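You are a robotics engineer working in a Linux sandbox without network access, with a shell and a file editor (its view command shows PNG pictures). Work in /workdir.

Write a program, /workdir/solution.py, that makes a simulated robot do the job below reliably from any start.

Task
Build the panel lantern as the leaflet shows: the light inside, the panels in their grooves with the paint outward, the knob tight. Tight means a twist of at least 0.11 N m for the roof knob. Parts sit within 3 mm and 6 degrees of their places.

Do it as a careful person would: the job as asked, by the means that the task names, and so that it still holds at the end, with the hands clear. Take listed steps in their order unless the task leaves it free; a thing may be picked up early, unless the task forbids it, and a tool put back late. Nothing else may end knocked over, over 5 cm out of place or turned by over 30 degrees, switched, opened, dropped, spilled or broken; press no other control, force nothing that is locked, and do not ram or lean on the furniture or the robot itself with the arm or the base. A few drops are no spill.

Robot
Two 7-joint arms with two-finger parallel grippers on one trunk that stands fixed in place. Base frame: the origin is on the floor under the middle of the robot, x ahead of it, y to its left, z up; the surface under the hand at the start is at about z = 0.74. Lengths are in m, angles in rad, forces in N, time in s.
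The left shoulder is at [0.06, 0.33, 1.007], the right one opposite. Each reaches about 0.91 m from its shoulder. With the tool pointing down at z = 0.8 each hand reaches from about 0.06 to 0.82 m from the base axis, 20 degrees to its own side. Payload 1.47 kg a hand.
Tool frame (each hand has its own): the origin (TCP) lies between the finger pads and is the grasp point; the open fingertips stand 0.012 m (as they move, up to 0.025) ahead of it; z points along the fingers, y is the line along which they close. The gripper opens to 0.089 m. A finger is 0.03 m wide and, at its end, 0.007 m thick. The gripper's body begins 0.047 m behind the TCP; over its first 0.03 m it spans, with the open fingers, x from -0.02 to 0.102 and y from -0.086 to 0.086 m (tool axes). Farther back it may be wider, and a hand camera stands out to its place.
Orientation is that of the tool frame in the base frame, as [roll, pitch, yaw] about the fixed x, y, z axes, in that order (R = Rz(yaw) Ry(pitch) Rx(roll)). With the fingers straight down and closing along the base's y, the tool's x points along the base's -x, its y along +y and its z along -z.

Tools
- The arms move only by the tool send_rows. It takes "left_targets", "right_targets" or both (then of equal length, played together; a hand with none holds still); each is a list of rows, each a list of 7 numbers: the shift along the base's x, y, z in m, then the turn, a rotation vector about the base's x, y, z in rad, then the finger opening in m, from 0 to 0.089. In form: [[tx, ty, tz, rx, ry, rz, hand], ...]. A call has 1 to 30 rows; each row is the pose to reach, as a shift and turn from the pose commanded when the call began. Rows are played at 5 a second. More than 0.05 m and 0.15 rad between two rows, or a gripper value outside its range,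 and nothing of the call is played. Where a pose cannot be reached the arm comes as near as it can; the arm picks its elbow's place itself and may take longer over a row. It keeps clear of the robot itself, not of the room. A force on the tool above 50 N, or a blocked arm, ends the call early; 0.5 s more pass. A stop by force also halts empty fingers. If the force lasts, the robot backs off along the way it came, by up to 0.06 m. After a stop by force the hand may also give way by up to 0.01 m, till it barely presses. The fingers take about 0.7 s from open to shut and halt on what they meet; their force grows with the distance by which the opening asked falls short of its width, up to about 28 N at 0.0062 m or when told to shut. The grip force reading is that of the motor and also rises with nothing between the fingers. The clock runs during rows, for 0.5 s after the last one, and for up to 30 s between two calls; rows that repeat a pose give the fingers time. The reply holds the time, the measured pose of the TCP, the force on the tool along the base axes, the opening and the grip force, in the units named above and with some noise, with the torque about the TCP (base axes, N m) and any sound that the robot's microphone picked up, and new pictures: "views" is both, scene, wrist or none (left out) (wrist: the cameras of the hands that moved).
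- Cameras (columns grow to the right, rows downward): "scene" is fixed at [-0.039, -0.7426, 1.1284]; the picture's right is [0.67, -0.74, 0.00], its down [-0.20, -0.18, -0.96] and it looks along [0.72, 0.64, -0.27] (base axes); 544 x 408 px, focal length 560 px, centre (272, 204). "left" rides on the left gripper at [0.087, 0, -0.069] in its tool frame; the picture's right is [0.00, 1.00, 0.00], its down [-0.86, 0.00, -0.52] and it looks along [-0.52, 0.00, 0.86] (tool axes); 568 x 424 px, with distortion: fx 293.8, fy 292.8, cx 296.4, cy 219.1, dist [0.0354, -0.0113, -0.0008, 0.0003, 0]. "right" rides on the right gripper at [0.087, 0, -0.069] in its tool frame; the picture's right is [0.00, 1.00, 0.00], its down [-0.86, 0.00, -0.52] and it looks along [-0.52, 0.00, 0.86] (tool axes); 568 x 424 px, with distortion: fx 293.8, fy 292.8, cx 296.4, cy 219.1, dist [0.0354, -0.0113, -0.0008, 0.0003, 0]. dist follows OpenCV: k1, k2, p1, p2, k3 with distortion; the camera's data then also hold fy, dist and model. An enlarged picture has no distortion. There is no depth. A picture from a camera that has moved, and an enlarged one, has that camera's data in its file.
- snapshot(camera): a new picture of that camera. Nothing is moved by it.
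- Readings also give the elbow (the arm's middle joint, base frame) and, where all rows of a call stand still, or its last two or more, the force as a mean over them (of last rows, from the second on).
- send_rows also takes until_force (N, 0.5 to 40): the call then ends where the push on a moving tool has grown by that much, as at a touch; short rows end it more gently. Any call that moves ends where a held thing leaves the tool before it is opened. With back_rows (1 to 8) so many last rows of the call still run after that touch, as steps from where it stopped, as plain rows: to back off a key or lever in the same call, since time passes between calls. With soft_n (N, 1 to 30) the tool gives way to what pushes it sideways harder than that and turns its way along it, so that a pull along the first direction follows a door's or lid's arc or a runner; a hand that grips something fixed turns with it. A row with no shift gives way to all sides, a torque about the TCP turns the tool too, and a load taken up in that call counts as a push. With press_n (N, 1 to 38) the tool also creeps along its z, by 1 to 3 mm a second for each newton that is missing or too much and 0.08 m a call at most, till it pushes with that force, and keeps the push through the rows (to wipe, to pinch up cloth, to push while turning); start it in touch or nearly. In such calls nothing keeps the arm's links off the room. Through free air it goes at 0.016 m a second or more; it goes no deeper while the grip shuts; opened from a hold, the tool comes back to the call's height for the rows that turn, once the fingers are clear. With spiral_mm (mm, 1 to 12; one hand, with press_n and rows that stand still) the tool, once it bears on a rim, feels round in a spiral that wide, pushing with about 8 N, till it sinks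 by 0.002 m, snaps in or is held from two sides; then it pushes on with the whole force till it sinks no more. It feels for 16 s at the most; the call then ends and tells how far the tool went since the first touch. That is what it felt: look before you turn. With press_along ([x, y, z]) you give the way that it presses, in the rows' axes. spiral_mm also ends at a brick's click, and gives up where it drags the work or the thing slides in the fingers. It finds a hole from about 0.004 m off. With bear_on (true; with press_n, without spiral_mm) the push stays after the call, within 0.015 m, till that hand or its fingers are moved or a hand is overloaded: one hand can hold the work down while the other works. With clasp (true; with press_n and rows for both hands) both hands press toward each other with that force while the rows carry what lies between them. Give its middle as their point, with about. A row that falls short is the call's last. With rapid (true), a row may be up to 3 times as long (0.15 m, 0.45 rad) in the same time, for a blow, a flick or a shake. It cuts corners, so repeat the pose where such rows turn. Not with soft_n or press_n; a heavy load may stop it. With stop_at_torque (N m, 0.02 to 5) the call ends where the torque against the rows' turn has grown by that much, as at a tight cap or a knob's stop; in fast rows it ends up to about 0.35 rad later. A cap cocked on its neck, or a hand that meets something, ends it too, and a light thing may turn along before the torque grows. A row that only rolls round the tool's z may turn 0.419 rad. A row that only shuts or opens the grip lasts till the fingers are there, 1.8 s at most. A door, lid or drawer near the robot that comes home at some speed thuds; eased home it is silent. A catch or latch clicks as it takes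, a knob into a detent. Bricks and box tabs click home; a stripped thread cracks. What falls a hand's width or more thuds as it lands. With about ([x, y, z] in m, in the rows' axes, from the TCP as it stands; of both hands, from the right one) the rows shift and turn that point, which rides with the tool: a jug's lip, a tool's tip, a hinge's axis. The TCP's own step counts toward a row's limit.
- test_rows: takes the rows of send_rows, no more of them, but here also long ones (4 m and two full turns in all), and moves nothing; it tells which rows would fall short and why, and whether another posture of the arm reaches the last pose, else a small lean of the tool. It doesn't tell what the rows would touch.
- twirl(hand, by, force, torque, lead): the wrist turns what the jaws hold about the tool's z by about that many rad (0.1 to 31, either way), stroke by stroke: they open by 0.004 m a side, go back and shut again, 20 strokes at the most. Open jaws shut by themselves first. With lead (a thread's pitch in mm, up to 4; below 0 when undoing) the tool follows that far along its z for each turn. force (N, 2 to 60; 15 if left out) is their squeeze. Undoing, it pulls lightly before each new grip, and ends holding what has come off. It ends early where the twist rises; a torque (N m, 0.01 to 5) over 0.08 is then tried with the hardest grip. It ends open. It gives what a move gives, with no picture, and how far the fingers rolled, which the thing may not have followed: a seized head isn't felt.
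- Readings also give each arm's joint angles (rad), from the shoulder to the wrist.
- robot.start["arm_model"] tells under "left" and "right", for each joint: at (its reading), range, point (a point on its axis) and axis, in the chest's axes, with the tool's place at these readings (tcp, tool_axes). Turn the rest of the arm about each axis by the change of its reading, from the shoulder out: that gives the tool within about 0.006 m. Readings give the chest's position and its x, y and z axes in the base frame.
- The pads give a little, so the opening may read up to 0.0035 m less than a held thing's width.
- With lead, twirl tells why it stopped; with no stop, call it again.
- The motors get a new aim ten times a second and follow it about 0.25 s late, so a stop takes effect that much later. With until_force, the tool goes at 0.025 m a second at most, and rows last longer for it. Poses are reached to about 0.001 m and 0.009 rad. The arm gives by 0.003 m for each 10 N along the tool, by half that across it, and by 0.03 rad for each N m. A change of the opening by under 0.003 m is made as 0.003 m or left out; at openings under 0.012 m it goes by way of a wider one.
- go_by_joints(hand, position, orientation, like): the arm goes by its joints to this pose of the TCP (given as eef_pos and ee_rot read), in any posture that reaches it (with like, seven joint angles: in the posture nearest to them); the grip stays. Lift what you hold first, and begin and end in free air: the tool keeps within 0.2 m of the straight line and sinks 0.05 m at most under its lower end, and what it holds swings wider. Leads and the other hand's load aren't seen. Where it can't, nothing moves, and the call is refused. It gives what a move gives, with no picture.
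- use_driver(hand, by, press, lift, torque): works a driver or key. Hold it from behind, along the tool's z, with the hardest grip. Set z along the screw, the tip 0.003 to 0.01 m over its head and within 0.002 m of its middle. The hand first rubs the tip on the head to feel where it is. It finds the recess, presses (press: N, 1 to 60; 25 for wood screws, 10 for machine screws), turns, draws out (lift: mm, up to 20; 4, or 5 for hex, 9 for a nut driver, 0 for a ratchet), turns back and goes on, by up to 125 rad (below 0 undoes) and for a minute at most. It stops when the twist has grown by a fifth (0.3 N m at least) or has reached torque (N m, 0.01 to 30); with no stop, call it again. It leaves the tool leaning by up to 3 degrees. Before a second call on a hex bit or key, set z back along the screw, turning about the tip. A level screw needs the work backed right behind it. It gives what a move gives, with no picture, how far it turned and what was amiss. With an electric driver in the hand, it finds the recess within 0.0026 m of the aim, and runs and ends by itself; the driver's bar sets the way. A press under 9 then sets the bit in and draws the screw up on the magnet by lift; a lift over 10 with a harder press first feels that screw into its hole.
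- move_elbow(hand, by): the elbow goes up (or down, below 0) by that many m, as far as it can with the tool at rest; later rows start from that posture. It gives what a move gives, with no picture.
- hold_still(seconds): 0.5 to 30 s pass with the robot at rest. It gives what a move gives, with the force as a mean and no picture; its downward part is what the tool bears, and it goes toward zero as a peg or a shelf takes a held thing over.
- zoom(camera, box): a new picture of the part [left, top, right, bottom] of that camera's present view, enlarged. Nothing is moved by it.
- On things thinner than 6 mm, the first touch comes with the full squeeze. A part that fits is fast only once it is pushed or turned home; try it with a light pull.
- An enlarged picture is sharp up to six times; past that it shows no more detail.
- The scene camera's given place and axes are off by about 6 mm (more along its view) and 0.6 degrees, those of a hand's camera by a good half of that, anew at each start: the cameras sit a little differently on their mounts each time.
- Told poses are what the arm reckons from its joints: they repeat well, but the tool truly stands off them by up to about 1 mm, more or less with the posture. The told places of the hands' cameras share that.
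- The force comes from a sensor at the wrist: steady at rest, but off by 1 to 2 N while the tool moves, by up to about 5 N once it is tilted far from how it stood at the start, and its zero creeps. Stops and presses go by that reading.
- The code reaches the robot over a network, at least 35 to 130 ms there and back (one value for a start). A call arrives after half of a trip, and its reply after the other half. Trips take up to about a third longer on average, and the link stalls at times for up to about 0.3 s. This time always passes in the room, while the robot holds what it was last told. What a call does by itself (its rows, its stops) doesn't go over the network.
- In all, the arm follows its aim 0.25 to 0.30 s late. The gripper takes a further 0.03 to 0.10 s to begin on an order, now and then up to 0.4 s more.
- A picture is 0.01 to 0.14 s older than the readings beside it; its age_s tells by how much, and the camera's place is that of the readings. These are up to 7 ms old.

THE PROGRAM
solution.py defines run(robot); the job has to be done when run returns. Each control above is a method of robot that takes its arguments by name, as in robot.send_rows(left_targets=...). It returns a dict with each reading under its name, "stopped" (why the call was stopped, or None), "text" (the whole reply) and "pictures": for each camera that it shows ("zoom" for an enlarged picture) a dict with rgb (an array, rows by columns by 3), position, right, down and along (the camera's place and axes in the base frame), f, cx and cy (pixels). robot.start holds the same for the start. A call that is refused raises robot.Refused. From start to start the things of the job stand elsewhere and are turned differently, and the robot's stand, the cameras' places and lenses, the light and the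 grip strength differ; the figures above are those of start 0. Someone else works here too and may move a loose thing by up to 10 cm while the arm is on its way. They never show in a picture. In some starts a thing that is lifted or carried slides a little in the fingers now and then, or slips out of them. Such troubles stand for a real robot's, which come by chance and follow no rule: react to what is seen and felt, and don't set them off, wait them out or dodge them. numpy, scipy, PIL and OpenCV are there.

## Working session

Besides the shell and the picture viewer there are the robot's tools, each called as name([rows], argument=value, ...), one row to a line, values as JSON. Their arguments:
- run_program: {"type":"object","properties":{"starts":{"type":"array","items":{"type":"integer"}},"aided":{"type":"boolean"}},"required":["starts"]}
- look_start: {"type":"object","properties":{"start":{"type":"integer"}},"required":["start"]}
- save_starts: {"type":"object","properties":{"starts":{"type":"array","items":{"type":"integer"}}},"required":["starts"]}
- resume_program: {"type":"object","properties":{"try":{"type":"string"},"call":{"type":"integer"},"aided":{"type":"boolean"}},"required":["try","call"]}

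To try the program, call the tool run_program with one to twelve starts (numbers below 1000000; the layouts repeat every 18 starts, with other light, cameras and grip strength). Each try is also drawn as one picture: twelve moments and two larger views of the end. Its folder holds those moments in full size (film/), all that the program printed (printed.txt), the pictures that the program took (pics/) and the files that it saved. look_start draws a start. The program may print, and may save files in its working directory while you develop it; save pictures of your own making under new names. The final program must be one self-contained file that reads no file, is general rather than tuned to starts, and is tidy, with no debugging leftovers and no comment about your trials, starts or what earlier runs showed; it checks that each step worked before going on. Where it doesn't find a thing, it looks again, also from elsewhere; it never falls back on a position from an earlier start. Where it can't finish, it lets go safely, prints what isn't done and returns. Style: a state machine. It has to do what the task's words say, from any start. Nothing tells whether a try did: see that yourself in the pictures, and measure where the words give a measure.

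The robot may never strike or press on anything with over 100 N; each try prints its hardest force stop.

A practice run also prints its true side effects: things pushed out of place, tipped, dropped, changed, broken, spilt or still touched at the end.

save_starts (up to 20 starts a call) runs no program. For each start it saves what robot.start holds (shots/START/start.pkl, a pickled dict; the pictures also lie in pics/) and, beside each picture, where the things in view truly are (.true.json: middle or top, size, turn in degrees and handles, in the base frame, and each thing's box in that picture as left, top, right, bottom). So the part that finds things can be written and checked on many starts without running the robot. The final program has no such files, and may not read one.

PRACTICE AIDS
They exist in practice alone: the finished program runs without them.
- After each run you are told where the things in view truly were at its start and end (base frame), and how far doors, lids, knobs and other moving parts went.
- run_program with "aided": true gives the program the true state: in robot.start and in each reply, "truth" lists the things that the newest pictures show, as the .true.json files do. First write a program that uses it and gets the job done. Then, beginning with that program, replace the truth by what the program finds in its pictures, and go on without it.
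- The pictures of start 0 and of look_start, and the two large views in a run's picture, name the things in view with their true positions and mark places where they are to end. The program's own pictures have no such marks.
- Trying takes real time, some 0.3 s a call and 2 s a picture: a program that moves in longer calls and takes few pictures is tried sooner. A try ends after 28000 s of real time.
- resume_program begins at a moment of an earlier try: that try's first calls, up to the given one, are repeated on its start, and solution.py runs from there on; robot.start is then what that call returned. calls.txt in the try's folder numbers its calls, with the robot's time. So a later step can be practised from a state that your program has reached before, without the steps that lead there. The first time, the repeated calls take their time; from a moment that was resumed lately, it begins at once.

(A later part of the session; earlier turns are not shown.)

```bash
cd /workdir; cat src/70_job.py
```

```text
# ---------------------------------------------------------------- the job

State = enum.Enum('State', 'SURVEY HUNT ARRANGE DRAG CHOOSE NUDGE PULL PICK HAND_OVER ALIGN INSERT GAUGE SCREW '
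                           'RELEASE CHECK RECOVER FINISH END')


class Step(collections.namedtuple('Step', 'name parts host seat')):
    def is_done(self):
        return any(t.seat is not None and length((t.seat - self.seat)[:3, 3]) < MM for t in self.parts)


OVERVIEWS = [(0, 0), (0.07, 0.06), (-0.05, 0.14)]      # ahead, aside
STATIONS = [(0, 30), (70, -5), (-70, -5)]           # turn and tilt of the hand, in degrees, for a fallen part
TWIST = 0.15                                        # N m, for the knob
STANDING = freedom(1.5, 1.5, 0.5, 1, 1, 3)          # a part in a block or in the lantern
TOLERANCE = {LIGHT: 0.35 * MM, POST: 0.25 * MM, PANEL: 0.25 * MM, ROOF: 1 * MM, KNOB: 0.4 * MM}
HOME = {LIGHT: 2.4 * MM, POST: 5 * MM, PANEL: 8 * MM, ROOF: 4 * MM, KNOB: 9.5 * MM}      # a touch lower down means "in"
SEARCH = [(0, 0), (0, 0), (1.8, 0), (-1.8, 0), (0, 1.8), (0, -1.8), (3.2, 1), (-3.2, -1), (2, -2), (-2, 2), (4.5, 0), (-4.5, 0)]


class Job:
    MOST_TROUBLES = 30
    MOST_RETRIES = 10
    MOST_DETOURS = 12

    def __init__(self, robot):
        self.link = Link(robot)
        self.arms = [Arm(self.link, 'left'), Arm(self.link, 'right')]
        self.bench = bench = Bench()
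        self.planner = Planner(bench, self.arms)
        self.steps = ([Step('the light', [bench.light], bench.base, LIGHT_SEAT)]
                      + [Step(f'post {k + 1}', bench.posts, bench.base, m) for k, m in enumerate(POST_SEATS)]
                      + [Step(f'panel {k + 1}', bench.panels, bench.base, m) for k, m in enumerate(PANEL_SEATS)]
                      + [Step('the roof', [bench.roof], bench.base, ROOF_SEAT),
                         Step('the knob', [bench.knob], bench.roof, KNOB_SEAT)])
        self.state = State.SURVEY
        self.move = None
        self.remedy = None          # a Slide or a Pull, for a part that can't be taken where it lies
        self.troubles = 0
        self.retries = 0            # troubles since the last part went in
        self.detours = 0            # parts set down elsewhere or pushed since then
        self.missing = set()        # parts hunted in vain since then
        self.surveys = 0            # in a row

    def open_steps(self):
        return [step for step in self.steps if not step.is_done()]

    def run(self):
        while self.state is not State.END:
            try:
                self.state = getattr(self, self.state.name.lower())()
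            except Trouble as trouble:
                print(f'{self.state.name}: {trouble}')
                self.troubles += 1
                self.retries += 1
                self.state = State.RECOVER if self.troubles <= self.MOST_TROUBLES else State.FINISH

    # ------------------------------------------------------------ getting about

    def body(self, arm):
        """Points of the hand and of what it holds, in the tool frame."""
        held = [carry(t.local, t.shape.skin) for t in self.bench.all if t.carrier is arm]
        return np.concatenate([hand_skin(arm.opening)] + held)

    def cross_over(self, arm, goal):
        """Goes above all things till it is over the goal; returns the rest of the way."""
        across, down = self.planner.route(arm, goal, self.body(arm))
        arm.parked = False
        arm.move(*across, within=0.015)
        return down

    def travel(self, arm, goal):
        down = self.cross_over(arm, goal)
        if down and arm.feel(*down, force=6):
            raise Trouble(f'the {arm.side} hand met something on its way down')

    def unwind(self, arm):
        """Lifts the hand well above all things, and sets the arm's joints there."""
        arm.parked = False
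        arm.play(arm.path(self.planner.way_up(arm, arm.aim, self.body(arm)), 0.035))
        heading = arm.bearing(arm.aim[:3, 3])
        high = tool_pose(arm.shoulder + (0.36 * np.cos(heading), 0.36 * np.sin(heading), 0.08), heading, 10 * DEG)
        arm.play(arm.path([shifted(arm.aim, (high - arm.aim)[:3, 3])], 0.035))
        arm.unwind(high)
        arm.move(high)

    def park(self, arm):
        if not arm.parked:
            if arm.wound_up:
                self.unwind(arm)
            self.travel(arm, tool_pose((0.38, arm.sign * 0.42, 1.08), 0, 30 * DEG))
            arm.parked = True

    def take_turn(self, arm):
        """Gets the other arm out of the way, and this one into shape."""
        self.park(self.arms[arm is self.arms[0]])
        if arm.fell_short or arm.wound_up and not self.move:
            self.unwind(arm)
        return arm

    def nearest_arm(self, place):
        return self.take_turn(min(self.arms, key=lambda arm: length(place - arm.shoulder)))

    # ------------------------------------------------------------ looking

    def overview(self, ahead=0.0, aside=0.0):
        """One picture from each hand, high above the table."""
        shots = []
        for arm in sorted(self.arms, key=lambda arm: arm.parked):
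            view = arm.drawn_in(tool_pose((0.51 + ahead, arm.sign * (0.19 + aside) - 0.06, 1.11), 0, 30 * DEG))
            if arm.table_colour is None:
                arm.unwind(view)
            self.travel(arm, view)
            shots.append(arm.snapshot())
            if arm.table_colour is None:
                arm.table_colour = shots[-1].table_colour()
        return shots

    def calibrate(self, arm):
        """Finds how the camera sits on the hand, from several views of the base."""
        bench, base, shots = self.bench, self.bench.base, []
        self.take_turn(arm)
        for turn, tilt, distance in ((0, 30, 0.24), (50, 35, 0.22), (90, 5, 0.24), (-45, 30, 0.32), (-90, 10, 0.24)):
            self.travel(arm, self.planner.vantage(arm, base.place, turn * DEG, tilt * DEG, distance))
            shots.append(arm.zoom(base.points, 20))
            result = fit(shots, BASE, upright(*base.place[:2], TABLE_Z, yaw_of(base.pose)), freedom(10, 10, 0, 0, 0, 10),
                         bench.things([base]), 8 * MM, mount_slack=freedom(3, 3, 4, 0.6, 0.6, 0.6))
            if result.share < 0.65:
                arm.mount = np.eye(4)
                raise Trouble(f'the {arm.side} camera does not show the base where it should be')
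            base.pose = result.pose
        arm.calibrated = True

    def survey(self):
        """Sees that each loose thing is where it was, and looks for those that are not."""
        bench = self.bench
        shots = self.overview(*OVERVIEWS[self.surveys % len(OVERVIEWS)])
        self.surveys += 1
        for arm in self.arms[::-1]:
            if not arm.calibrated:
                if not any(bench.find([shot], bench.base) for shot in sorted(shots, key=lambda shot: shot.arm is not arm)):
                    raise Trouble('the base is not seen')
                self.calibrate(arm)
        if bench.table is None:
            bench.outline_table(shots)
        loose = [t for t in bench.all if t.carrier is None and t.shape not in (POST, PANEL) and t not in bench.fallen]
        for thing in loose:
            if thing not in bench.lost and thing.stands and thing is not bench.leaflet:
                fits = [result for result in (bench.fit([shot], thing) for shot in shots) if result.count >= 20]
                if fits and max(result.share for result in fits) < 0.6:
                    bench.lost.add(thing)
        for thing in loose:
            if thing in bench.lost:
                bench.find(shots, thing)
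        if not any(post.carrier is bench.post_block for post in bench.posts):
            bench.lost.discard(bench.post_block)
        if bench.lost - bench.fallen and self.surveys % len(OVERVIEWS):
            return State.SURVEY
        if bench.lost - set(bench.parts):
            raise Trouble('not found: ' + ', '.join(t.shape.name for t in bench.lost))
        self.surveys = 0
        return State.HUNT

    def stereo_views(self, arm, spot, turn, tilt):
        """Five pictures of all round a spot: from one place, and from four sides of there."""
        arm.opening = arm.OPEN
        middle = arm.drawn_in(shifted(self.planner.vantage(arm, spot, turn, tilt, 0.24), 0.03 * UP), 0.04)
        right, down = (middle @ arm.camera)[:3, :2].T
        around, shots = spot + skin(boxes((-100, 100, -100, 100, 0, 0), (0, 0, 0, 0, 0, 100)), 0.1), []
        for by in (0 * UP, down, -down, right, -right):
            self.travel(arm, self.planner.roomy(arm, shifted(middle, 0.04 * by), hand_skin(arm.OPEN)))
            shots.append(arm.zoom(around, 0))
        return shots

    def look_round(self, part, spot, hunches):
        """The pose of a lost part near a spot, from up to three sides, or None."""
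        bench, arm = self.bench, self.nearest_arm(spot)
        shots, cloud, best = [], np.zeros((0, 2, 3)), None
        for station, (turn, tilt) in enumerate(STATIONS):
            try:
                views = self.stereo_views(self.take_turn(arm), spot, turn * DEG, tilt * DEG)
            except Trouble as trouble:
                print(f'HUNT: {trouble}')
                continue
            for thing in bench.things() if not station else ():
                if thing.carrier is not bench.base and views[0].sees(thing.points, ()).mean() > 0.5:
                    bench.refit(views[:3], thing, *((ON_TABLE, 5 * MM) if thing.stands else (STANDING, 2 * MM)))
            shots += views[1:]
            cloud = bench.unexplained(np.concatenate([cloud, point_cloud(views)]))
            merit, best = bench.locate(part, shots, cloud, hunches + [best] * (best is not None))
            if merit > (1, 0.7, 0.45)[station]:
                return best
            if merit > 0.4:
                spot = np.array([*carry(best, part.shape.middle)[:2], spot[2]])
            elif not hunches and not any(len(clump) > 25 and np.ptp(clump[:, 0], axis=0).max() < 0.2 for clump in clumps(cloud)):
                break
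        return None

    def hunt(self):
        """Looks for a lost part where it was last, and then all over the table."""
        bench = self.bench
        part = next((t for t in bench.parts if t in bench.lost - self.missing), None)
        if part is None:
            return State.ARRANGE
        step = self.open_steps()[0]
        seat = step.host.pose @ step.seat
        spots = sorted(grid((0.54, 0.7), np.arange(-0.5, 0.25, 0.18), TABLE_Z + 0.02).reshape(-1, 3),
                       key=lambda spot: length(spot - part.middle))
        places = [(spot, []) for spot in spots]
        if part in bench.fallen:
            places.insert(0, (np.array([*part.middle[:2], TABLE_Z + 0.02]), [seat]))
        if part in bench.fallen and part.origin is not None:
            places[0][1].append(part.origin)
            places.insert(1, (np.array([*part.origin[:2, 3], TABLE_Z + 0.02]), [part.origin]))
        for spot, hunches in places:
            m = self.look_round(part, spot, hunches)
            if m is not None:
                bench.lost.discard(part)
                bench.fallen.discard(part)
                part.pose = m
                if part in step.parts and part is not bench.knob and alike(part.shape, m, seat, 2.5 * MM):
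                    part.build_in(step.host, step.seat)
                return State.HUNT
        print(f'A {part.shape.name} is not found.')
        self.missing.add(part)
        return State.HUNT

    def miss(self, part):
        """A part is not where it was: a survey finds it if it has only been slid along, else a hunt."""
        if self.retries or not part.stands or part.shape is POST:
            self.bench.lose(part)
        raise Trouble(f'the {part.shape.name} is not where it was')

    def study(self, part):
        """Looks at a part from near by: where it is, and how its grooves or its paint face."""
        bench, arm = self.bench, self.nearest_arm(part.place)
        middle = carry(part.pose, (0, 0, 0.6 * part.shape.height))
        if part.shape is PANEL:
            middle += 0.1 * part.pose[:3, 1] * np.sign(part.pose[:3, 1] @ (arm.inward(part.pose) + 3 * UP))
        self.travel(arm, self.planner.vantage(arm, middle, (0, 25, -25)[self.retries % 3] * DEG))
        if part.carrier and not bench.refit([arm.zoom(part.carrier.points, 20)], part.carrier, ON_TABLE, 5 * MM):
            raise Trouble(f'the {part.carrier.shape.name} is not where it was')
        shot = arm.zoom(part.points, 15)
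        if not bench.refit([shot], part, *((ON_TABLE, 5 * MM) if part.stands else (STANDING, 2.5 * MM))):
            self.miss(part)
        if part.shape is POST:
            part.pose = grooves_ahead(shot, part.pose)
        if part.shape is PANEL:
            part.pose = paint_ahead(shot, part.pose, bench.things([part]))

    def look_at_held(self, shot):
        """Measures how the part sits in the fingers; it may have slid or swung."""
        move = self.move
        part, pads = move.part, move.grasp.pads
        slack, sag = move.grasp.slack, move.grasp.overlap
        if move.gauged:
            slack, sag = np.array([2 * MM, *slack[1:] * (1, 0, 1, 0.25, 1)]), 3 * MM
        others = self.bench.things([part, move.host])
        shape = PANEL_END_ON if part.shape is PANEL and move.grasp.width < 0.01 else part.shape
        slides = [(aside, 0, 0) for aside in (0, 2, -2)] + [(0, down, 0) for down in np.arange(2, sag / MM, 2)]
        if shape is not PANEL_END_ON:
            slides += [(0, 0, swing) for swing in (4, -4, 8, -8, 14, -14, 22, -22)]
        guesses = (shifted(part.pose @ pads @ pose((0, aside * MM, 0), (0, swing * DEG, 0)) @ inverse(pads), -down * MM * UP)
                   for aside, down, swing in slides)
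        result = best_fit([shot], shape, guesses, slack, others, (2 if part.shape is PANEL else 3.5) * MM, pads)
        if result.share >= 0.5:
            move.gauged &= length(result.pose[:3, 3] - part.place) < 2 * MM
            part.pose = result.pose
        elif move.host or move.is_empty:
            raise Trouble(f'the {part.shape.name} is not seen in the fingers')

    def look_at_seat(self, shot):
        """Measures where the part has to go."""
        move, bench = self.move, self.bench
        if move.host is None:
            return move.seat
        in_view = len(visible_edges(shot, move.host.shape, move.host.pose, [move.part])[0]) >= 20
        if in_view and not bench.refit([shot], move.host, freedom(3, 3, 0.7, 0, 0, 2), 5 * MM) and move.is_first:
            raise Trouble(f'the {move.host.shape.name} is not where it was')
        target = move.target
        if move.part.shape is PANEL and move.host is bench.base:
            grooves = []
            for side in (-1, 1):
                post = min(bench.posts, key=lambda t: length(t.place - carry(target, (side * 43 * MM, 0, 0))))
                top = carry(post.pose, np.array([(*corner, 104) for corner in GROOVED]) * MM)
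                if shot.sees(top, bench.things([post])).mean() > 0.25:
< truncated lines 288-346 >
...he next step's nearest part, a stray one first; it is stood up first if it can't go in as it lies."""
        if not self.open_steps() or self.detours > self.MOST_DETOURS:
            return State.FINISH
        step, planner = self.open_steps()[0], self.planner
        parts = [t for t in step.parts if t.seat is None and t not in self.bench.lost]
        if not parts:
            return State.HUNT if self.bench.lost - self.missing else State.FINISH
        parts.sort(key=lambda t: (t.carrier is not None, min(length(t.place - arm.shoulder) for arm in self.arms)))
        for part in np.roll(parts, -(self.detours // 3)):
            is_upright = lean_of(part.pose) < 10 * DEG
            if is_upright or part.shape is PANEL:
                self.study(part)
            self.move = ((is_upright or part.shape is not POST) and planner.move_in(part, step.host, step.seat)
                         or part.shape is PANEL and planner.move_by_both(part, step.host, step.seat)
                         or planner.move_aside(part))
            if self.move:
                self.detours += (self.move.then or self.move).host is not step.host
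                return State.PICK
            for plan, state in np.roll([(planner.slide, State.NUDGE), (planner.pull, State.PULL)], self.detours, axis=0):
                self.remedy = not part.carrier and plan(part)
                if self.remedy:
                    self.detours += 1
                    return state
        for part in parts:
            self.bench.lose(part)
        raise Trouble(f'there is no way to take a part for {step.name}')

    def nudge(self):
        """Slides a part that can't be taken where it lies into the open."""
        part, arm, start, way, is_hooked = self.remedy
        self.take_turn(arm).opening = 0.0
        self.travel(arm, shifted(start, 0.016 * UP))
        self.bench.lose(part)
        if arm.feel(shifted(start, -4 * MM * UP), force=3, step=MM):
            arm.move(shifted(arm.aim, 0.8 * MM * UP))
        for _ in range(3):
            if arm.wipe(way / 3, force=8) if is_hooked else arm.feel(shifted(arm.aim, way / 3), force=4):
                break
        arm.move(shifted(arm.aim, -5 * MM * way / length(way) + 2 * MM * UP))
        part.pose = shifted(part.pose, (arm.aim - start)[:3, 3] * (1, 1, 0))
        return State.SURVEY

    def pull(self):
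        """Draws the lantern away from a part that can't be taken beside it."""
        part, arm, start, way, opening = self.remedy
        self.take_turn(arm).opening = opening
        self.travel(arm, start)
        self.bench.lose(part)
        arm.set_fingers(0)
        arm.feel(shifted(arm.aim, way), force=10)
        self.bench.base.pose = shifted(self.bench.base.pose, (arm.aim - start)[:3, 3] * (1, 1, 0))
        arm.set_fingers(opening)
        arm.move(shifted(arm.aim, 0.03 * way_back(start)), step=0.012)
        return State.SURVEY

    def pick(self):
        move, bench = self.move, self.bench
        part, grasp, arm = move.part, move.grasp, self.take_turn(move.arm)
        back = way_back(part.pose @ grasp.tool)
        arm.opening = grasp.opening
        self.travel(arm, arm.drawn_in(shifted(part.pose @ grasp.tool, 0.04 * back), 0.003))
        shot = arm.zoom(part.points, 40 if part.carrier else 10)
        if part.carrier:
            bench.refit([shot], part.carrier, freedom(3, 3, 0, 0, 0, 1), 4 * MM)
        if not bench.refit([shot], part, *((ON_TABLE, 4 * MM) if part.stands else (STANDING, 2.5 * MM))):
            self.miss(part)
        goal = part.pose @ grasp.tool
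        if arm.feel(shifted(goal, 0.03 * back), goal, force=6) and length((arm.pose - goal)[:3, 3]) > 2.5 * MM:
            arm.move(shifted(arm.aim, 0.025 * back))
            self.miss(part)
        by_edges = part.shape is PANEL and grasp.width > 0.07       # they are reached by feeling for what it lies on
        if by_edges:
            reach_out = (tip_ahead(grasp.width) - tip_ahead(grasp.opening)) * -goal[2, 2]
            arm.feel(shifted(goal, -(reach_out + 5 * MM) * back), force=3, step=MM)
            arm.move(shifted(arm.aim, (reach_out + 0.4 * MM) * back))
        arm.set_fingers(grasp.width - 8 * MM if by_edges else 0)
        if move.is_empty or arm.gap > grasp.width + 2 * MM:
            arm.set_fingers(grasp.opening)
            arm.move(shifted(arm.aim, 0.025 * back))
            self.miss(part)
        if part is bench.knob and length(part.place - carry(bench.roof.pose, KNOB_SEAT[:3, 3])) < 8 * MM:
            self.unscrew()
        part.origin = part.pose
        move.take_hold()
        arm.move(shifted(arm.aim, 0.022 * back), step=8 * MM)
        return State.ALIGN

    def hand_over(self):
        """Holds the part out for the other hand, and lets go once that has it."""
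        move, then = self.move, self.move.then
        part, giver, taker = move.part, move.arm, then.arm

        def before_grip(distance):
            return part.pose @ then.grasp.tool @ pose((0, 0, -distance))

        self.travel(giver, move.seat @ inverse(part.local))
        self.look_at_held(giver.zoom(part.points))
        taker.opening = then.grasp.opening
        self.travel(taker, before_grip(0.1))
        taker.move(before_grip(0.04), step=0.02)
        self.bench.refit([taker.zoom(part.points)], part, freedom(1, 1, 1, 1, 1, 1), 2.5 * MM)
        if not taker.feel(before_grip(0.03), before_grip(0), force=4):
            taker.set_fingers(0)
        if then.is_empty or taker.gap > then.grasp.width + 2 * MM:
            taker.set_fingers(then.grasp.opening)
            taker.move(taker.aim @ pose((0, 0, -0.1)), step=0.02)
            raise Trouble(f'the {taker.side} hand did not get the {part.shape.name}')
        then.take_hold()
        self.move = then
        giver.set_fingers(move.grasp.opening)
        giver.move(giver.aim @ pose((0, 0, -0.08)), step=0.02)
        return State.ALIGN

    def unscrew(self):
        arm = self.move.arm
        for _ in range(5):
            arm.twirl(-31, 0.3)
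            if arm.gap < self.move.grasp.width + 2 * MM:
                arm.opening = 0.0
                return
        raise Trouble('the knob does not come off')

    def align(self):
        """Brings the part just above its seat, by pictures that show both."""
        move = self.move
        part, arm = move.part, self.take_turn(move.arm)
        if move.then:
            return State.HAND_OVER
        foot = part.shape.skin[part.shape.skin[:, 2] == 0]
        tolerance = TOLERANCE[part.shape] if move.host else 2 * MM
        hover = shifted(move.target @ inverse(part.local), (move.entry + 4 * MM) * UP)
        if length((hover - arm.aim)[:2, 3]) > 0.015 or arm.aim[2, 3] > hover[2, 3] + 0.04:
            self.cross_over(arm, hover)
        for _ in range(5):
            around = carry(move.target, skin(boxes((-54, 54, -40, 40, 0, 0))) + move.entry * UP)
            shot = arm.zoom(np.concatenate([part.points, around]))
            self.look_at_held(shot)
            move.goal = self.look_at_seat(shot) @ inverse(part.local)
            search = tolerance * np.array([*SEARCH[move.tries], 0]) @ upright(0, 0, 0, tool_angles(move.goal)[0])[:3, :3].T
            hover = shifted(move.goal, (move.entry + 3 * MM) * UP + search)
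            off = carry(hover @ part.local, foot) - carry(part.pose, foot)
            inside = off[:, 2].min() > 6 * MM and np.abs(off[:, :2]).max() < 2 * MM
            if inside or np.abs(off[:, :2]).max() < 1.4 * tolerance and np.abs(off[:, 2]).max() < 2 * MM:
                break
            if off[:, 2].min() < -8 * MM:
                way = [m for m in self.planner.way_up(arm, hover, self.body(arm))[::-1] if m[2, 3] < arm.aim[2, 3]]
                if arm.feel(*way, shifted(hover, 2 * MM * UP), force=4):
                    self.count_try()
                    return State.GAUGE if move.host else State.INSERT
            else:
                arm.home_in(hover, carry(part.local, foot), tolerance)
        return State.INSERT

    def height_left(self):
        return self.move.arm.pose[2, 3] - self.move.goal[2, 3]

    def at_height(self, height):
        """The pose straight above or below the present one that leaves the part so high over its seat."""
        return shifted(self.move.arm.aim, (height - self.height_left()) * UP)

    def insert(self):
        """Lowers the part till it touches, and tells by the height whether it is in."""
        move, arm = self.move, self.move.arm
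        if move.host is None:
            arm.feel(self.at_height(-0.015), force=3, step=2 * MM)
            return State.RELEASE
        home = HOME[move.part.shape]
        touched = self.height_left() > move.entry and arm.feel(self.at_height(move.entry - 4 * MM), force=3, step=MM)
        for force in (4, 8, 12):
            if not touched or home <= self.height_left() < move.entry - 3 * MM:
                touched = arm.feel(self.at_height(-0.012), force=force, step=3 * MM)
        if touched and self.height_left() < home:
            return State.SCREW if move.host is self.bench.roof else State.RELEASE
        self.count_try()
        if not move.gauged or abs(self.height_left() - move.entry) > 1.5 * MM:
            return State.GAUGE
        arm.move(self.at_height(move.entry + 0.028), step=0.015)
        return State.ALIGN

    def count_try(self):
        self.move.tries += 1
        if self.move.tries == len(SEARCH):
            raise Trouble(f'the {self.move.part.shape.name} does not go in')

    def gauge(self):
        """Touches down beside the seat, which tells how far the part hangs down."""
        move, arm, part = self.move, self.move.arm, self.move.part
        above = self.at_height(max(self.height_left(), move.entry) + 8 * MM)
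        beside = shifted(above, 7.5 * MM * above[:3, 1])
        arm.move(above, beside, step=0.015)
        if not arm.feel(self.at_height(move.entry - 12 * MM), force=3, step=2 * MM):
            raise Trouble(f'the {part.shape.name} does not touch down where it should')
        part.pose = shifted(part.pose, (move.entry - self.height_left()) * UP)
        move.gauged = True
        arm.move(beside, shifted(above, 0.02 * UP), step=0.015)
        return State.ALIGN

    def screw(self):
        """Runs the knob down lightly, so that the lantern does not turn along, and then draws it tight."""
        move, bench, arm = self.move, self.bench, self.move.arm
        tight = False
        for _ in range(7):
            tight = arm.twirl(31, 0.07) and arm.twirl(1, TWIST)
            if tight:
                break
        move.part.build_in(bench.roof, KNOB_SEAT)
        self.move = None
        shot = arm.zoom(bench.roof.points)
        turned = [bench.roof.pose @ upright(0, 0, 0, turn * DEG) for turn in (-5, 0, -10, -15, -20)]    # it gives a little
        roof = best_fit([shot], ROOF, turned, ON_TABLE, [bench.knob])
        if roof.share > 0.6:
            bench.base.pose = roof.pose @ inverse(bench.roof.local)
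        seen = roof.share > 0.6 and bench.refit([shot], bench.knob, freedom(0.3, 0.3, 4, 0.1, 0.1, 0), 5 * MM)
        if not (tight and seen and length((bench.knob.local - KNOB_SEAT)[:3, 3]) < 2.5 * MM):
            bench.lose(bench.knob)
            raise Trouble('the knob is not tight in its place')
        return State.CHOOSE

    def release(self):
        move = self.move
        part, arm = move.part, move.arm
        if part.shape is POST and move.host is self.bench.base:
            outward = move.target[:3, :3] @ (-1, -1, 0)
            arm.move(shifted(arm.aim, 0.8 * MM * outward + 0.5 * MM * UP))
        part.ride_with(move.host)
        arm.set_fingers(move.grasp.width + 0.014)
        arm.move(shifted(arm.aim, 0.025 * way_back(arm.aim)), step=0.012)
        part.local = move.seat
        if move.host is self.bench.base:
            part.build_in(move.host, move.seat)
            return State.CHECK
        self.move = None
        if move.host is None and not part.stands:
            self.bench.lose(part)
        return State.HUNT

    def check(self):
        """Sees that the new part sits in its seat."""
        bench, part, arm = self.bench, self.move.part, self.move.arm
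        self.move = None
        for turn, tilt in ((0, 30), (50, 15), (-50, 15)):
            self.travel(arm, self.planner.vantage(arm, bench.base.place + 0.1 * UP, turn * DEG, tilt * DEG, 0.18))
            shot = arm.zoom(np.concatenate([part.points, bench.base.points]))
            if bench.refit([shot], bench.base) and bench.refit([shot], part, STANDING, 2 * MM):
                self.retries, self.detours, self.missing = 0, 0, set()
                return State.CHOOSE
        bench.lose(part)
        raise Trouble(f'the {part.shape.name} is not seen in its place')

    def recover(self):
        """Looks round anew; a part that is still in the hand gets a second try, and is then set down first."""
        move, self.move = self.move, None
        if move and move.part.carrier is move.arm and not move.is_empty:
            self.move = self.move_on(move)
        if not self.move:
            self.let_go()
        return State.FINISH if self.retries >= self.MOST_RETRIES else State.ALIGN if self.move else State.SURVEY

    def move_on(self, move):
        arm, part = move.arm, move.part
        arm.play(arm.path(self.planner.way_up(arm, arm.aim, self.body(arm)) or [arm.aim], 0.02))
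        if move.is_first:
            move.tries, move.gauged, move.is_first = 0, False, False
            return move
        grasp = move.grasp._replace(tool=inverse(part.local))
        return self.planner.move_aside(part, grasp, slots=move.host is self.bench.base)

    def let_go(self):
        """Sets down on the table whatever a hand still holds, if only by its flame, peg or stud."""
        for part in [t for t in self.bench.parts if t.carrier in self.arms]:
            for _ in range(3):
                with contextlib.suppress(Trouble):
                    self.set_down(part.carrier, part)
                    break
            self.bench.lose(part)

    def set_down(self, arm, part):
        arm.set_fingers(0)
        if arm.gap > 2 * MM:
            if arm.fell_short:
                self.unwind(arm)
            part.pose = shifted(part.pose, -0.02 * UP)
            for _, spot in self.planner.free_spots(part, arm, np.zeros((0, 3)))[:1]:
                self.cross_over(arm, shifted(arm.aim, (spot - part.middle) * (1, 1, 0)))
            arm.feel(shifted(arm.aim, (TABLE_Z - 0.03 - part.points[:, 2].min()) * UP), force=3)
            arm.set_fingers(arm.gap + 0.014)

    def finish(self):
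        self.let_go()
        for arm in self.arms:
            try:
                self.park(arm)
            except Trouble as trouble:
                print(f'FINISH: {trouble}')
        left = ', '.join(step.name for step in self.open_steps())
        print(f'Not done: {left}.' if left else 'The lantern is built.')
        return State.END


def run(robot):
    Job(robot).run()
```

```bash
cd /workdir; sed -n 283,350p src/70_job.py; cat src/40_arm.py
```

```text
            grooves = []
            for side in (-1, 1):
                post = min(bench.posts, key=lambda t: length(t.place - carry(target, (side * 43 * MM, 0, 0))))
                top = carry(post.pose, np.array([(*corner, 104) for corner in GROOVED]) * MM)
                if shot.sees(top, bench.things([post])).mean() > 0.25:
                    bench.refit([shot], post, freedom(0.5, 0.5, 0.2, 0.4, 0.4, 1.5), 1.2 * MM)
                grooves.append(min(carry(post.pose, np.array([(6, 0, 104), (0, 6, 104)]) * MM),
                                   key=lambda p: length((p - target[:3, 3])[:2])))
            (x, y, _), (dx, dy, _) = np.mean(grooves, axis=0), grooves[1] - grooves[0]
            target = upright(x, y, target[2, 3], np.arctan2(dy, dx))
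        return target

    # ------------------------------------------------------------ bringing the base within reach

    def arrange(self):
        bench, planner = self.bench, self.planner
        built = [t for t in bench.parts if t.seat is not None]
        if planner.base_spare(bench.base.pose) > (-0.004 if built else 0.006) or len(built) > 1:
            return State.CHOOSE
        if bench.light in built:
            bench.light.ride_with(None)
        swept = np.concatenate([bench.base.points[::7] + place - bench.base.place for place in planner.base_path()])
        for thing in (bench.light, bench.knob):
            if thing.carrier is None and thing not in bench.lost and distance_to(swept, thing.pose, thing.shape.solids).min() < 0.015:
                self.study(thing)
                self.move = planner.move_aside(thing, keep_off=swept)
                if self.move is None:
                    raise Trouble(f'the {thing.shape.name} is in the way of the base')
                return State.PICK
        return State.DRAG

    def drag(self):
        """Slides the base by shut fingers in its recess."""
        bench, base, arm = self.bench, self.bench.base, self.nearest_arm(self.bench.base.place)
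        path = self.planner.base_path()

        def in_recess(place, tilt):
            m = tool_pose(place + UP * (16 * MM + 9 * MM * np.sin(tilt)), arm.bearing(base.place), tilt)
            return shifted(m, -tip_ahead(0) * m[:3, 2])

        tilt = next((t for t in (0, 10 * DEG, 20 * DEG) if arm.reaches(shifted(in_recess(base.place, t), 0.04 * UP), 0.004)),
                    30 * DEG)
        arm.opening = 0.0
        self.travel(arm, shifted(in_recess(base.place, tilt), 0.04 * UP))
        if not bench.refit([arm.zoom(base.points, 20)], base):
            raise Trouble('the base is not where it was')
        floor = in_recess(base.place, tilt)
        if not arm.feel(shifted(floor, -9 * MM * UP), force=4, step=2 * MM) or arm.pose[2, 3] > floor[2, 3] + 3 * MM:
            raise Trouble('the fingers did not find the recess')
        start, way = shifted(arm.aim, 2 * MM * UP), path[-1] - path[0]
        places = path + [path[-1] + 7 * MM * way / length(way)]
        if arm.play([shifted(start, place - path[0]) for place in places], until_force=10):
            raise Trouble('the base does not slide')
        arm.move(shifted(arm.aim, 0.04 * UP - 4 * MM * way / length(way)))
        base.pose = shifted(base.pose, way)
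        self.travel(arm, self.planner.vantage(arm, base.place))
        if not bench.find([arm.snapshot()], base, base.place[:2] - 0.03, base.place[:2] + 0.03):
            raise Trouble('the base is not seen after sliding it')
        return State.ARRANGE

    # ------------------------------------------------------------ one part after the other

    def choose(self):
        """Takes the next step's nearest part, a stray one first; it is stood up first if it can't go in as it lies."""
        if not self.open_steps() or self.detours > self.MOST_DETOURS:
            return State.FINISH
        step, planner = self.open_steps()[0], self.planner
        parts = [t for t in step.parts if t.seat is None and t not in self.bench.lost]

# ---------------------------------------------------------------- arms

class Link:
    """The robot and its newest readings."""

    def __init__(self, robot):
        self.robot = robot
        self.readings = robot.start

    def call(self, name, **arguments):
        try:
            reply = getattr(self.robot, name)(**arguments)
        except self.robot.Refused as refusal:
            raise Trouble(f'{name} was refused: {refusal}') from None
        if 'left_eef_pos' in reply:
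            self.readings = reply
        return reply


Posture = collections.namedtuple('Posture', 'spare twist bend')


class Arm:
    OPEN = 0.089
    UPPER, FORE = 0.2977, 0.3512
    SPAN = 0.646            # shoulder to wrist, all but stretched
    TOOL = 0.2467           # wrist to TCP, along the tool
    CRANK = 0.076           # wrist to TCP, across the tool
    MOST_TWIST = 2.45       # of the last joint

    def __init__(self, link, side):
        self.link, self.side = link, side
        self.sign = 1 if side == 'left' else -1
        start = link.robot.start
        self.shoulder = np.add(start['chest position'], start['arm_model'][side]['point'][0])
        self.lens = {key: start['pictures'][side][key] for key in ('f', 'cx', 'cy')}
        self.picture_size = np.array(start['pictures'][side]['rgb'].shape[1::-1])
        self.camera = inverse(self.pose) @ camera_pose(start['pictures'][side])
        self.mount = np.eye(4)          # the camera's true pose in its told frame
        self.calibrated = self.parked = self.fell_short = False
        self.shortfalls = []            # poses that it did not reach
        self.table_colour = None
        self.dice = np.random.default_rng(0)
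        self.opening = self.OPEN
        self.aim = self.pose            # the commanded pose

    def reading(self, name):
        return np.array(self.link.readings[f'{self.side}_{name}'])

    @property
    def pose(self):
        m = pose(self.reading('eef_pos'))
        m[:3, :3] = Rotation.from_euler('xyz', self.reading('ee_rot')).as_matrix()
        return m

    @property
    def gap(self):
        return float(self.reading('finger_gap'))

    def bearing(self, place):
        return np.arctan2(place[1] - self.shoulder[1], place[0] - self.shoulder[0])

    def posture(self, m):
        """With the elbow on top: the reach left over, the last joint's twist and the wrist's downward bend."""
        line = m[:3, 3] - self.TOOL * m[:3, 2] - self.shoulder
        x, y, z = line @ m[:3, :3]
        wrist = line - self.CRANK * m[:3, :2] @ (x, y) / np.hypot(x, y)
        span, level = length(wrist), np.hypot(*wrist[:2])
        corner = np.arccos(np.clip((span ** 2 + self.FORE ** 2 - self.UPPER ** 2) / (2 * span * self.FORE), -1, 1))
        forearm_dip = corner + 0.22 - np.arctan2(wrist[2], level)
        tool_dip = np.arctan2(-m[2, 2], m[:2, 2] @ wrist[:2] / level)
        return Posture(self.SPAN - span, np.arctan2(y, x), tool_dip - forearm_dip)

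    def reaches(self, m, spare=0.0):
        posture = self.posture(m)
        return posture.spare >= spare and abs(posture.twist) <= self.MOST_TWIST

    @property
    def wound_up(self):
        """Whether the elbow or the wrist has wandered far from its usual posture."""
        joints = self.reading('joint angles')
        return self.fell_short or np.abs(joints[[0, 2, 4]]).max() > 1.8 or joints[5] < 0

    def inward(self, m):
        way = (self.shoulder - m[:3, 3]) * (1, 1, 0)
        return way / length(way)

    def drawn_in(self, m, spare=0.008):
        """The pose, moved level toward the shoulder as far as the reach needs."""
        for step in np.arange(0, 0.3, 0.004):
            nearer = shifted(m, step * self.inward(m))
            if self.posture(nearer).spare >= spare:
                return nearer
        raise Trouble('a pose is out of reach')

    def line(self, a, b, step, turn_step=0.13):
        """Poses from a to b, turning the way round that the last joint allows."""
        first, last = tool_angles(a), tool_angles(b)
        for angles, m in ((first, a), (last, b)):
            bearing = self.bearing(m[:3, 3])
            angles[0] = bearing + wrap(angles[0] - bearing)
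        way = b[:3, 3] - a[:3, 3]
        count = int(max(1, np.ceil(length(way) / step - 0.01), np.ceil(length(last - first) / turn_step)))
        return [tool_pose(a[:3, 3] + way * k / count, *(first + (last - first) * k / count))
                for k in range(1, count + 1)]

    def play(self, path, opening=None, **options):
        """Goes through the poses; returns why it stopped early, or None."""
        if opening is not None:
            self.opening = float(np.clip(opening, 0, self.OPEN))
        while path:
            if length((path[0] - self.aim)[:3, 3]) > 0.045 or length(turn_between(self.aim, path[0])) > 0.145:
                path = self.line(self.aim, path[0], 0.02) + path[1:]
            rows = []
            for m in path[:30]:
                turn = turn_between(self.aim, m)
                if rows and length(turn) > 2.8:
                    break
                rows.append([float(v) for v in (*(m[:3, 3] - self.aim[:3, 3]), *turn, self.opening)])
            reply = self.link.call('send_rows', **{f'{self.side}_targets': rows}, **options)
            asked, got = path[len(rows) - 1], self.pose
            astray = length((got - asked)[:3, 3]) > 2.5 * MM or length(turn_between(asked, got)) > 0.016
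            self.aim = got if astray or reply['stopped'] else asked
            if reply['stopped']:
                return reply['stopped']
            path = path[len(rows):]
        return None

    def path(self, goals, step):
        return [m for a, b in zip([self.aim, *goals], goals) for m in self.line(a, b, step)]

    def move(self, *goals, step=0.035, within=4 * MM):
        """Goes through free air by way of the goals and comes to rest."""
        for may_retry in (True, False):
            stopped = self.play(self.path(goals, step) + [goals[-1]])
            if not stopped and length(self.pose[:3, 3] - goals[-1][:3, 3]) < within:
                return
            if stopped or not may_retry:
                self.fell_short = not stopped
                self.shortfalls += [goals[-1]] * self.fell_short
                raise Trouble(f'the {self.side} hand did not arrive: {stopped or "out of reach"}')
            self.link.call('move_elbow', hand=self.side, by=0.15)       # a lowered elbow shortens the reach
            self.aim, goals = self.pose, goals[-1:]

    def feel(self, *goals, force, step=5 * MM):
        """Goes slowly by way of the goals; tells whether a touch stopped it."""
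        before, way = self.reading('contact_force'), (goals[-1] - self.aim)[:3, 3]
        stopped = self.play(self.path(goals, step), until_force=force)
        if stopped and 'left the tool' in stopped:
            raise Trouble(f'the {self.side} hand lost what it held')
        if (before - self.reading('contact_force')) @ way > 0.75 * force * length(way):
            self.aim, stopped = self.pose, 'a touch at the very end'
        return stopped is not None

    def wipe(self, by, force):
        """Goes level while it bears down lightly; tells whether a touch stopped it."""
        path = self.path([shifted(self.aim, by)], length(by) / 30)
        return self.play(path, until_force=force, press_n=4, press_along=[0, 0, -1]) is not None

    def home_in(self, goal, points, tolerance):
        """Brings points (in the tool frame) to where they are at the goal, seen from above.

        The arm takes poses only in steps of about 1 mm and half a degree, but tells them more finely.
        So poses near the goal are tried until one is good.
        """
        middle, bias = pose(carry(goal, points).mean(0)), np.zeros(3)
        for attempt in range(16):
            miss = (carry(self.pose, points) - carry(goal, points)) * (1, 1, 0)
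            if abs(self.pose[2, 3] - goal[2, 3]) < 1.2 * MM and np.abs(miss).max() < tolerance * (1 + attempt / 20):
                return
            bias += 0.4 * miss.mean(0) * (attempt > 0)
            lean = pose(turn=self.dice.uniform(-0.35, 0.35, 3) * DEG * (attempt > 0))
            near = shifted(middle @ lean @ inverse(middle) @ goal, -bias)
            self.move(shifted(near, self.dice.uniform((-1, -1, 1), (1, 1, 2)) * MM), near)

    def set_fingers(self, opening):
        self.play([self.aim], opening)

    def twirl(self, by, torque):
        """Turns what the jaws hold along an M8 thread; tells whether the twist rose to the torque."""
        stopped = self.link.call('twirl', hand=self.side, by=by, lead=float(1.25 * np.sign(by)), torque=torque)['stopped']
        self.aim, self.opening = self.pose, self.gap
        return stopped is not None and 'twist' in stopped

    def unwind(self, goal):
        """Goes to the goal by the joints, into the posture with the elbow on top; stays if there is no such way."""
        bearing = self.bearing(goal[:3, 3])
        like = [-self.sign * bearing, 0.1, 0, 1.8, 0, 1.3, self.sign * wrap(tool_angles(goal)[0] - bearing)]
        with contextlib.suppress(Trouble):
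            self.link.call('go_by_joints', hand=self.side, position=goal[:3, 3].tolist(), like=[float(v) for v in like],
                           orientation=Rotation.from_matrix(goal[:3, :3]).as_euler('xyz').tolist())
        self.aim, self.fell_short = self.pose, False

    def snapshot(self):
        return Shot(self.link.call('snapshot', camera=self.side)['pictures'][self.side], self)

    def zoom(self, points, margin=10):
        """An enlarged picture that holds the points."""
        local = carry(inverse(self.pose @ self.camera @ self.mount), points)
        pixels = local[:, :2] / np.maximum(local[:, 2:], 0.01) * self.lens['f'] + (self.lens['cx'], self.lens['cy'])
        low, high = (np.clip(p, 0, self.picture_size) for p in (pixels.min(0) - margin, pixels.max(0) + margin))
        size = self.picture_size * max(((high - low) / self.picture_size).max(), 0.2)
        low = np.clip((low + high - size) / 2, 0, self.picture_size - size)
        reply = self.link.call('zoom', camera=self.side, box=[int(v) for v in (*low, *(low + size))])
        return Shot(reply['pictures']['zoom'], self)

    def looking_at(self, point, heading, tilt, distance):
        """The tool pose that has the point in the middle of the picture, or above it where the wrist bends no further."""
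        eye = point - distance * (tool_pose(point, heading, tilt) @ self.camera)[:3, 2]
        for less in np.arange(0, 26, 5) * DEG:
            m = tool_pose(point, heading, tilt - less)
            m = shifted(m, eye - (m @ self.camera)[:3, 3])
            if self.posture(m).bend > 0.2:
                break
        return m
```

```bash
cd /workdir; cat build.py dev/ed.py; cat src/50_bench.py; grep -n "FOR_BUILDING" -A14 src/20_shapes.py | head -60
```

```text
"""build.py final | dev [RUN CALL [STATE]] [+extra.py]"""
import sys,glob,pickle,base64
src=''.join(open(f).read() for f in sorted(glob.glob('/workdir/src/*.py')))
args=[a for a in sys.argv[1:] if a[0]!='+']
if args[0]=='dev':
    src+=open('/workdir/dev/debug.py').read()
    if len(args)>1:
        S=[s for s in pickle.load(open(f'/workdir/runs/{args[1]}/states.pkl','rb')) if pickle.loads(s)['call']==int(args[2]) and (len(args)<4 or pickle.loads(s)['state']==args[3])]
        print([pickle.loads(s)['state'] for s in S])
        src=src.replace('RESUME=None','RESUME=%r'%base64.b64encode(S[0]).decode())
    for a in sys.argv[1:]:
        if a[0]=='+': src+='\n'+open(a[1:]).read()
compile(src,'s','exec'); open('/workdir/solution.py','w').write(src)
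def sub(f,a,b):
    f='/workdir/'+f; s=open(f).read(); assert s.count(a)==1,(f,a[:80],s.count(a)); open(f,'w').write(s.replace(a,b))
def cut(f,a,z,b):
    """replace from a up to (not including) z"""
    f='/workdir/'+f; s=open(f).read(); assert s.count(a)==1,(f,a[:80],s.count(a)); i=s.index(a); j=s.index(z,i+1) if z else len(s); open(f,'w').write(s[:i]+b+s[j:])
G,S,V,A,B,P,J,D='src/10_geometry.py','src/20_shapes.py','src/30_vision.py','src/40_arm.py','src/50_bench.py','src/60_plan.py','src/70_job.py','dev/debug.py'

# ---------------------------------------------------------------- the bench

class Bench:
    """Where everything is, and how much room is left between the things."""

    def __init__(self):
        loose = [Thing(shape, np.eye(4)) for shape in (BASE, ROOF, PANEL_BLOCK, POST_BLOCK, LIGHT, KNOB, LEAFLET)]
        self.base, self.roof, self.panel_block, self.post_block, self.light, self.knob, self.leaflet = loose
        self.posts = [Thing(POST, m, self.post_block) for m in POST_HOLES]
        self.panels = [Thing(PANEL, m, self.panel_block) for m in PANEL_SLOTS]
        self.all = loose + self.posts + self.panels
        self.parts = [self.light, self.roof, self.knob] + self.posts + self.panels
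        self.lost = set(loose)
        self.fallen = set()     # those of the lost that may lie anyhow
        self.table = None       # its outline

    def things(self, but=()):
        """All whose place is known."""
        return [t for t in self.all if t not in self.lost and t not in but and not any(map(t.rides_on, self.lost))]

    def lose(self, part):
        part.ride_with(None)
        self.lost.add(part)
        self.fallen.add(part)

    def gaps(self, points, but=(), most=0.03):
        """The distance from each point to the nearest thing, up to `most`."""
        points = np.asarray(points)
        gaps = np.full(len(points), most)
        for thing in self.things(but):
            m, solids = thing.pose, thing.shape.solids
            local = carry(inverse(m), points)
            near = ((local > solids[:, 0].min(0) - most) & (local < solids[:, 1].max(0) + most)).all(1)
            if near.any():
                gaps[near] = np.minimum(gaps[near], distance_to(points[near], m, solids))
        return gaps

    def room(self, points, but=(), most=0.03):
        return self.gaps(points, but, most).min(initial=most)

    def is_free(self, points, part):
        """Which points of a hand have room beside them, and a little under them."""
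        return (self.gaps(points + 1.7 * MM * UP, [part], 3 * MM) >= 2 * MM) & (points[:, 2] > TABLE_Z + 0.3 * MM)

    def free_height(self):
        """Above it nothing stands but the leaflet."""
        tops = [t.points[:, 2].max() for t in self.things([self.leaflet]) if not isinstance(t.carrier, Arm)]
        return max(tops + [TABLE_Z + 0.125]) + 0.018

    def inside_table(self, points):
        return min(cv2.pointPolygonTest(self.table, (float(x), float(y)), True) for x, y in points[:, :2])

    def outline_table(self, shots):
        plane = grid(np.arange(0.3, 0.95, 0.003), np.arange(-0.7, 0.5, 0.003), TABLE_Z)
        green = 0
        for shot in shots:
            pixels = shot.project(plane)
            green = green | (shot.sample(shot.colours['table'], pixels) > 0.7) & shot.inside(pixels)
        green = cv2.morphologyEx(green.astype(np.uint8), cv2.MORPH_OPEN, np.ones((9, 9)))
        count, patches, stats, _ = cv2.connectedComponentsWithStats(green)
        if count < 2:
            raise Trouble('the table is not seen')
        largest = patches == 1 + stats[1:, cv2.CC_STAT_AREA].argmax()
        self.table = cv2.convexHull(plane[largest][:, :2].astype(np.float32))

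    def fit(self, shots, thing, slack=ON_TABLE, reach=3 * MM):
        """Fits a thing near its known pose; once panels hide the base, it counts as one with all that is built on it."""
        is_walled = any(t.seat is not None for t in self.panels)
        riders = [t for t in self.all if t.rides_on(thing) and t.seat is not None and is_walled]
        shape = thing.shape.joined([(t.shape, inverse(thing.pose) @ t.expected) for t in riders])
        leans = (0, 1.4, -1.4, 2.8, -2.8, 4.2, -4.2, 6, -6, 8, -8) if shape is PANEL else [0]      # its edges lie close together
        guesses = [thing.expected @ pose(turn=(lean * DEG, 0, 0)) for lean in leans]
        level = inverse(shifted(thing.pose, -thing.place))
        return best_fit(shots, shape, guesses, slack, self.things(riders + [thing]), reach, level)

    def refit(self, shots, thing, *limits, share=0.6):
        """Corrects a thing's pose by the pictures; tells whether they show it there."""
        result = self.fit(shots, thing, *limits)
        if result.share >= share and result.count >= 12:
            thing.pose = result.pose
            return True
        return False

    def find(self, shots, thing, low=(0.4, -0.6), high=(0.9, 0.36)):
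        """Looks for a loose thing between two corners; tells whether it was found."""
        shape, before, options = thing.shape, thing.pose, []
        self.lost.discard(thing)
        riders = [t for t in self.all if t.rides_on(thing)]
        if thing is self.leaflet:
            options = [(score, m) for m, score in
                       search(shots, shape, (0.7, -0.3), (0.95, 0.3), np.arange(-20, 21, 2) * DEG, 1) if score > 0.4]
        else:
            probes = [(colour, np.round(carry(t.local, p), 3)) for t in riders for colour, p in t.shape.probes]
            if self.roof in riders:
                places = [(m @ inverse(ROOF_SEAT), score) for m, score in search(shots, ROOF, low, high, z=TABLE_Z + ROOF_SEAT[2, 3])]
            else:
                places = search(shots, shape, low, high, most=5, more_probes=probes)
            for m, score in places:
                if shape.period:
                    m = m @ upright(0, 0, 0, -shape.period * round(wrap(yaw_of(m) - yaw_of(before)) / shape.period))
                thing.pose = m
                if score < 0.3 or self.room(thing.points, riders + [thing, self.leaflet]) < -0.009:
                    continue
                for shot, reach in itertools.product(shots, (3 * MM, 7 * MM)):
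                    found, share, count = self.fit([shot], thing, ON_TABLE, reach)
                    if share >= 0.6 and count >= 0.25 * len(shape.edges) and score * share > 0.3:
                        options.append((score * share * count / (count + 20), found))
        thing.pose = max(options, key=lambda option: option[0])[1] if options else before
        if not options:
            self.lost.add(thing)
        return bool(options)

    def unexplained(self, cloud):
        """The points of a cloud that lie over the table and belong to no known thing."""
        clear = (self.gaps(cloud[:, 0]) > 3.3 * MM) & (cloud[:, 0, 2] < TABLE_Z + 0.18)
        if self.leaflet not in self.lost:
            clear &= distance_to(cloud[:, 0], self.leaflet.pose, LEAFLET.solids) > 0.012
        return cloud[[bool(ok) and self.inside_table(point[None]) > -0.02 for ok, point in zip(clear, cloud[:, 0])]]

    def locate(self, part, shots, cloud, hunches):
        """The merit and the pose of the best explanation of a cloud and its pictures by a lost part."""
        shape, things = part.shape, self.things()

        def judge(guess):
            m, share, count = fit(shots, shape, guess, freedom(3, 3, 3, 4, 4, 4), things, 3 * MM, pose(shape.middle))
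            sunk = max(0, TABLE_Z - carry(m, shape.skin)[:, 2].min())
            if (any(t.shape is shape and length(t.middle - carry(m, shape.middle)) < 7 * MM for t in things)
                    or self.room([carry(m, shape.middle)]) < -3 * MM or sunk > 4 * MM):
                return 0.0, m
            covered = (np.abs(distance_to(cloud[:, 0], m, shape.solids)) < 2.5 * MM).sum()
            return share * count / (count + 60) * max((covered + 5) / (covered + 15), 0.8 * share ** 2), shifted(m, sunk * UP)

        guesses = hunches + [m for clump in clumps(cloud)[:4] for m in poses_in(clump, shape)]
        if not guesses:
            return 0.0, None
        merit, best = max(map(judge, guesses), key=lambda option: option[0])
        return max(map(judge, lookalikes(shape, best)), key=lambda option: option[0]) if merit > 0.3 else (merit, best)
179:FOR_BUILDING = {LIGHT: grasps(38, 62, 20, 6, ROUND, [0], freedom(2, 1.5, 2, 0.3, 0.5, 0)),
180-                POST: grasps(20, 40, 104, 16, SQUARE, [20, 10, 30, 0], freedom(3, 1.5, 1, 0.5, 3, 0.6)),
181-                PANEL: grasps(4, 22, 88, 14, [0, 180], [0], freedom(0.5, 1.5, 1.3, 0.5, 0.7, 0.5)),
182-                ROOF: grasps(36, 60, 28, 8.5, SQUARE, [0], freedom(2, 1.5, 1, 1, 2, 3)),
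183-                KNOB: grasps(27.5, 52, 26, 8, ROUND, [0], freedom(2, 1.5, 2, 0.3, 0.5, 0))}
184-
185-# Where a part can be held however it lies: poses of the pads, width, opening, and half the length that is there to hold.
186-FOR_MOVING = {LIGHT: [(holds(10, ROUND), 38, 56, 10)],
187-              POST: [(holds(84, SQUARE) + holds(52, SQUARE) + holds(20, SQUARE), 20, 34, 18)],
188-              PANEL: [([m for z in (44, 70, 18) for m in holds(z, [90, 270])], 75, 86, 17),
189-                      ([m for x, z in ((0, 74), (24, 74), (-24, 74), (24, 44), (-24, 44), (24, 14), (-24, 14), (0, 14))
190-                        for m in holds(z, [0, 180], x)], 4, 18, 12)],
191-              ROOF: [(holds(19, ROUND), 36, 56, 8),
192-                     ([upright(0, 0, 0, heading * DEG) @ pose((50 * MM, 0, 4 * MM), (roll, 0, 0))
193-                       for heading in SQUARE for roll in (QUARTER, -QUARTER)], 8, 24, 12)],
```

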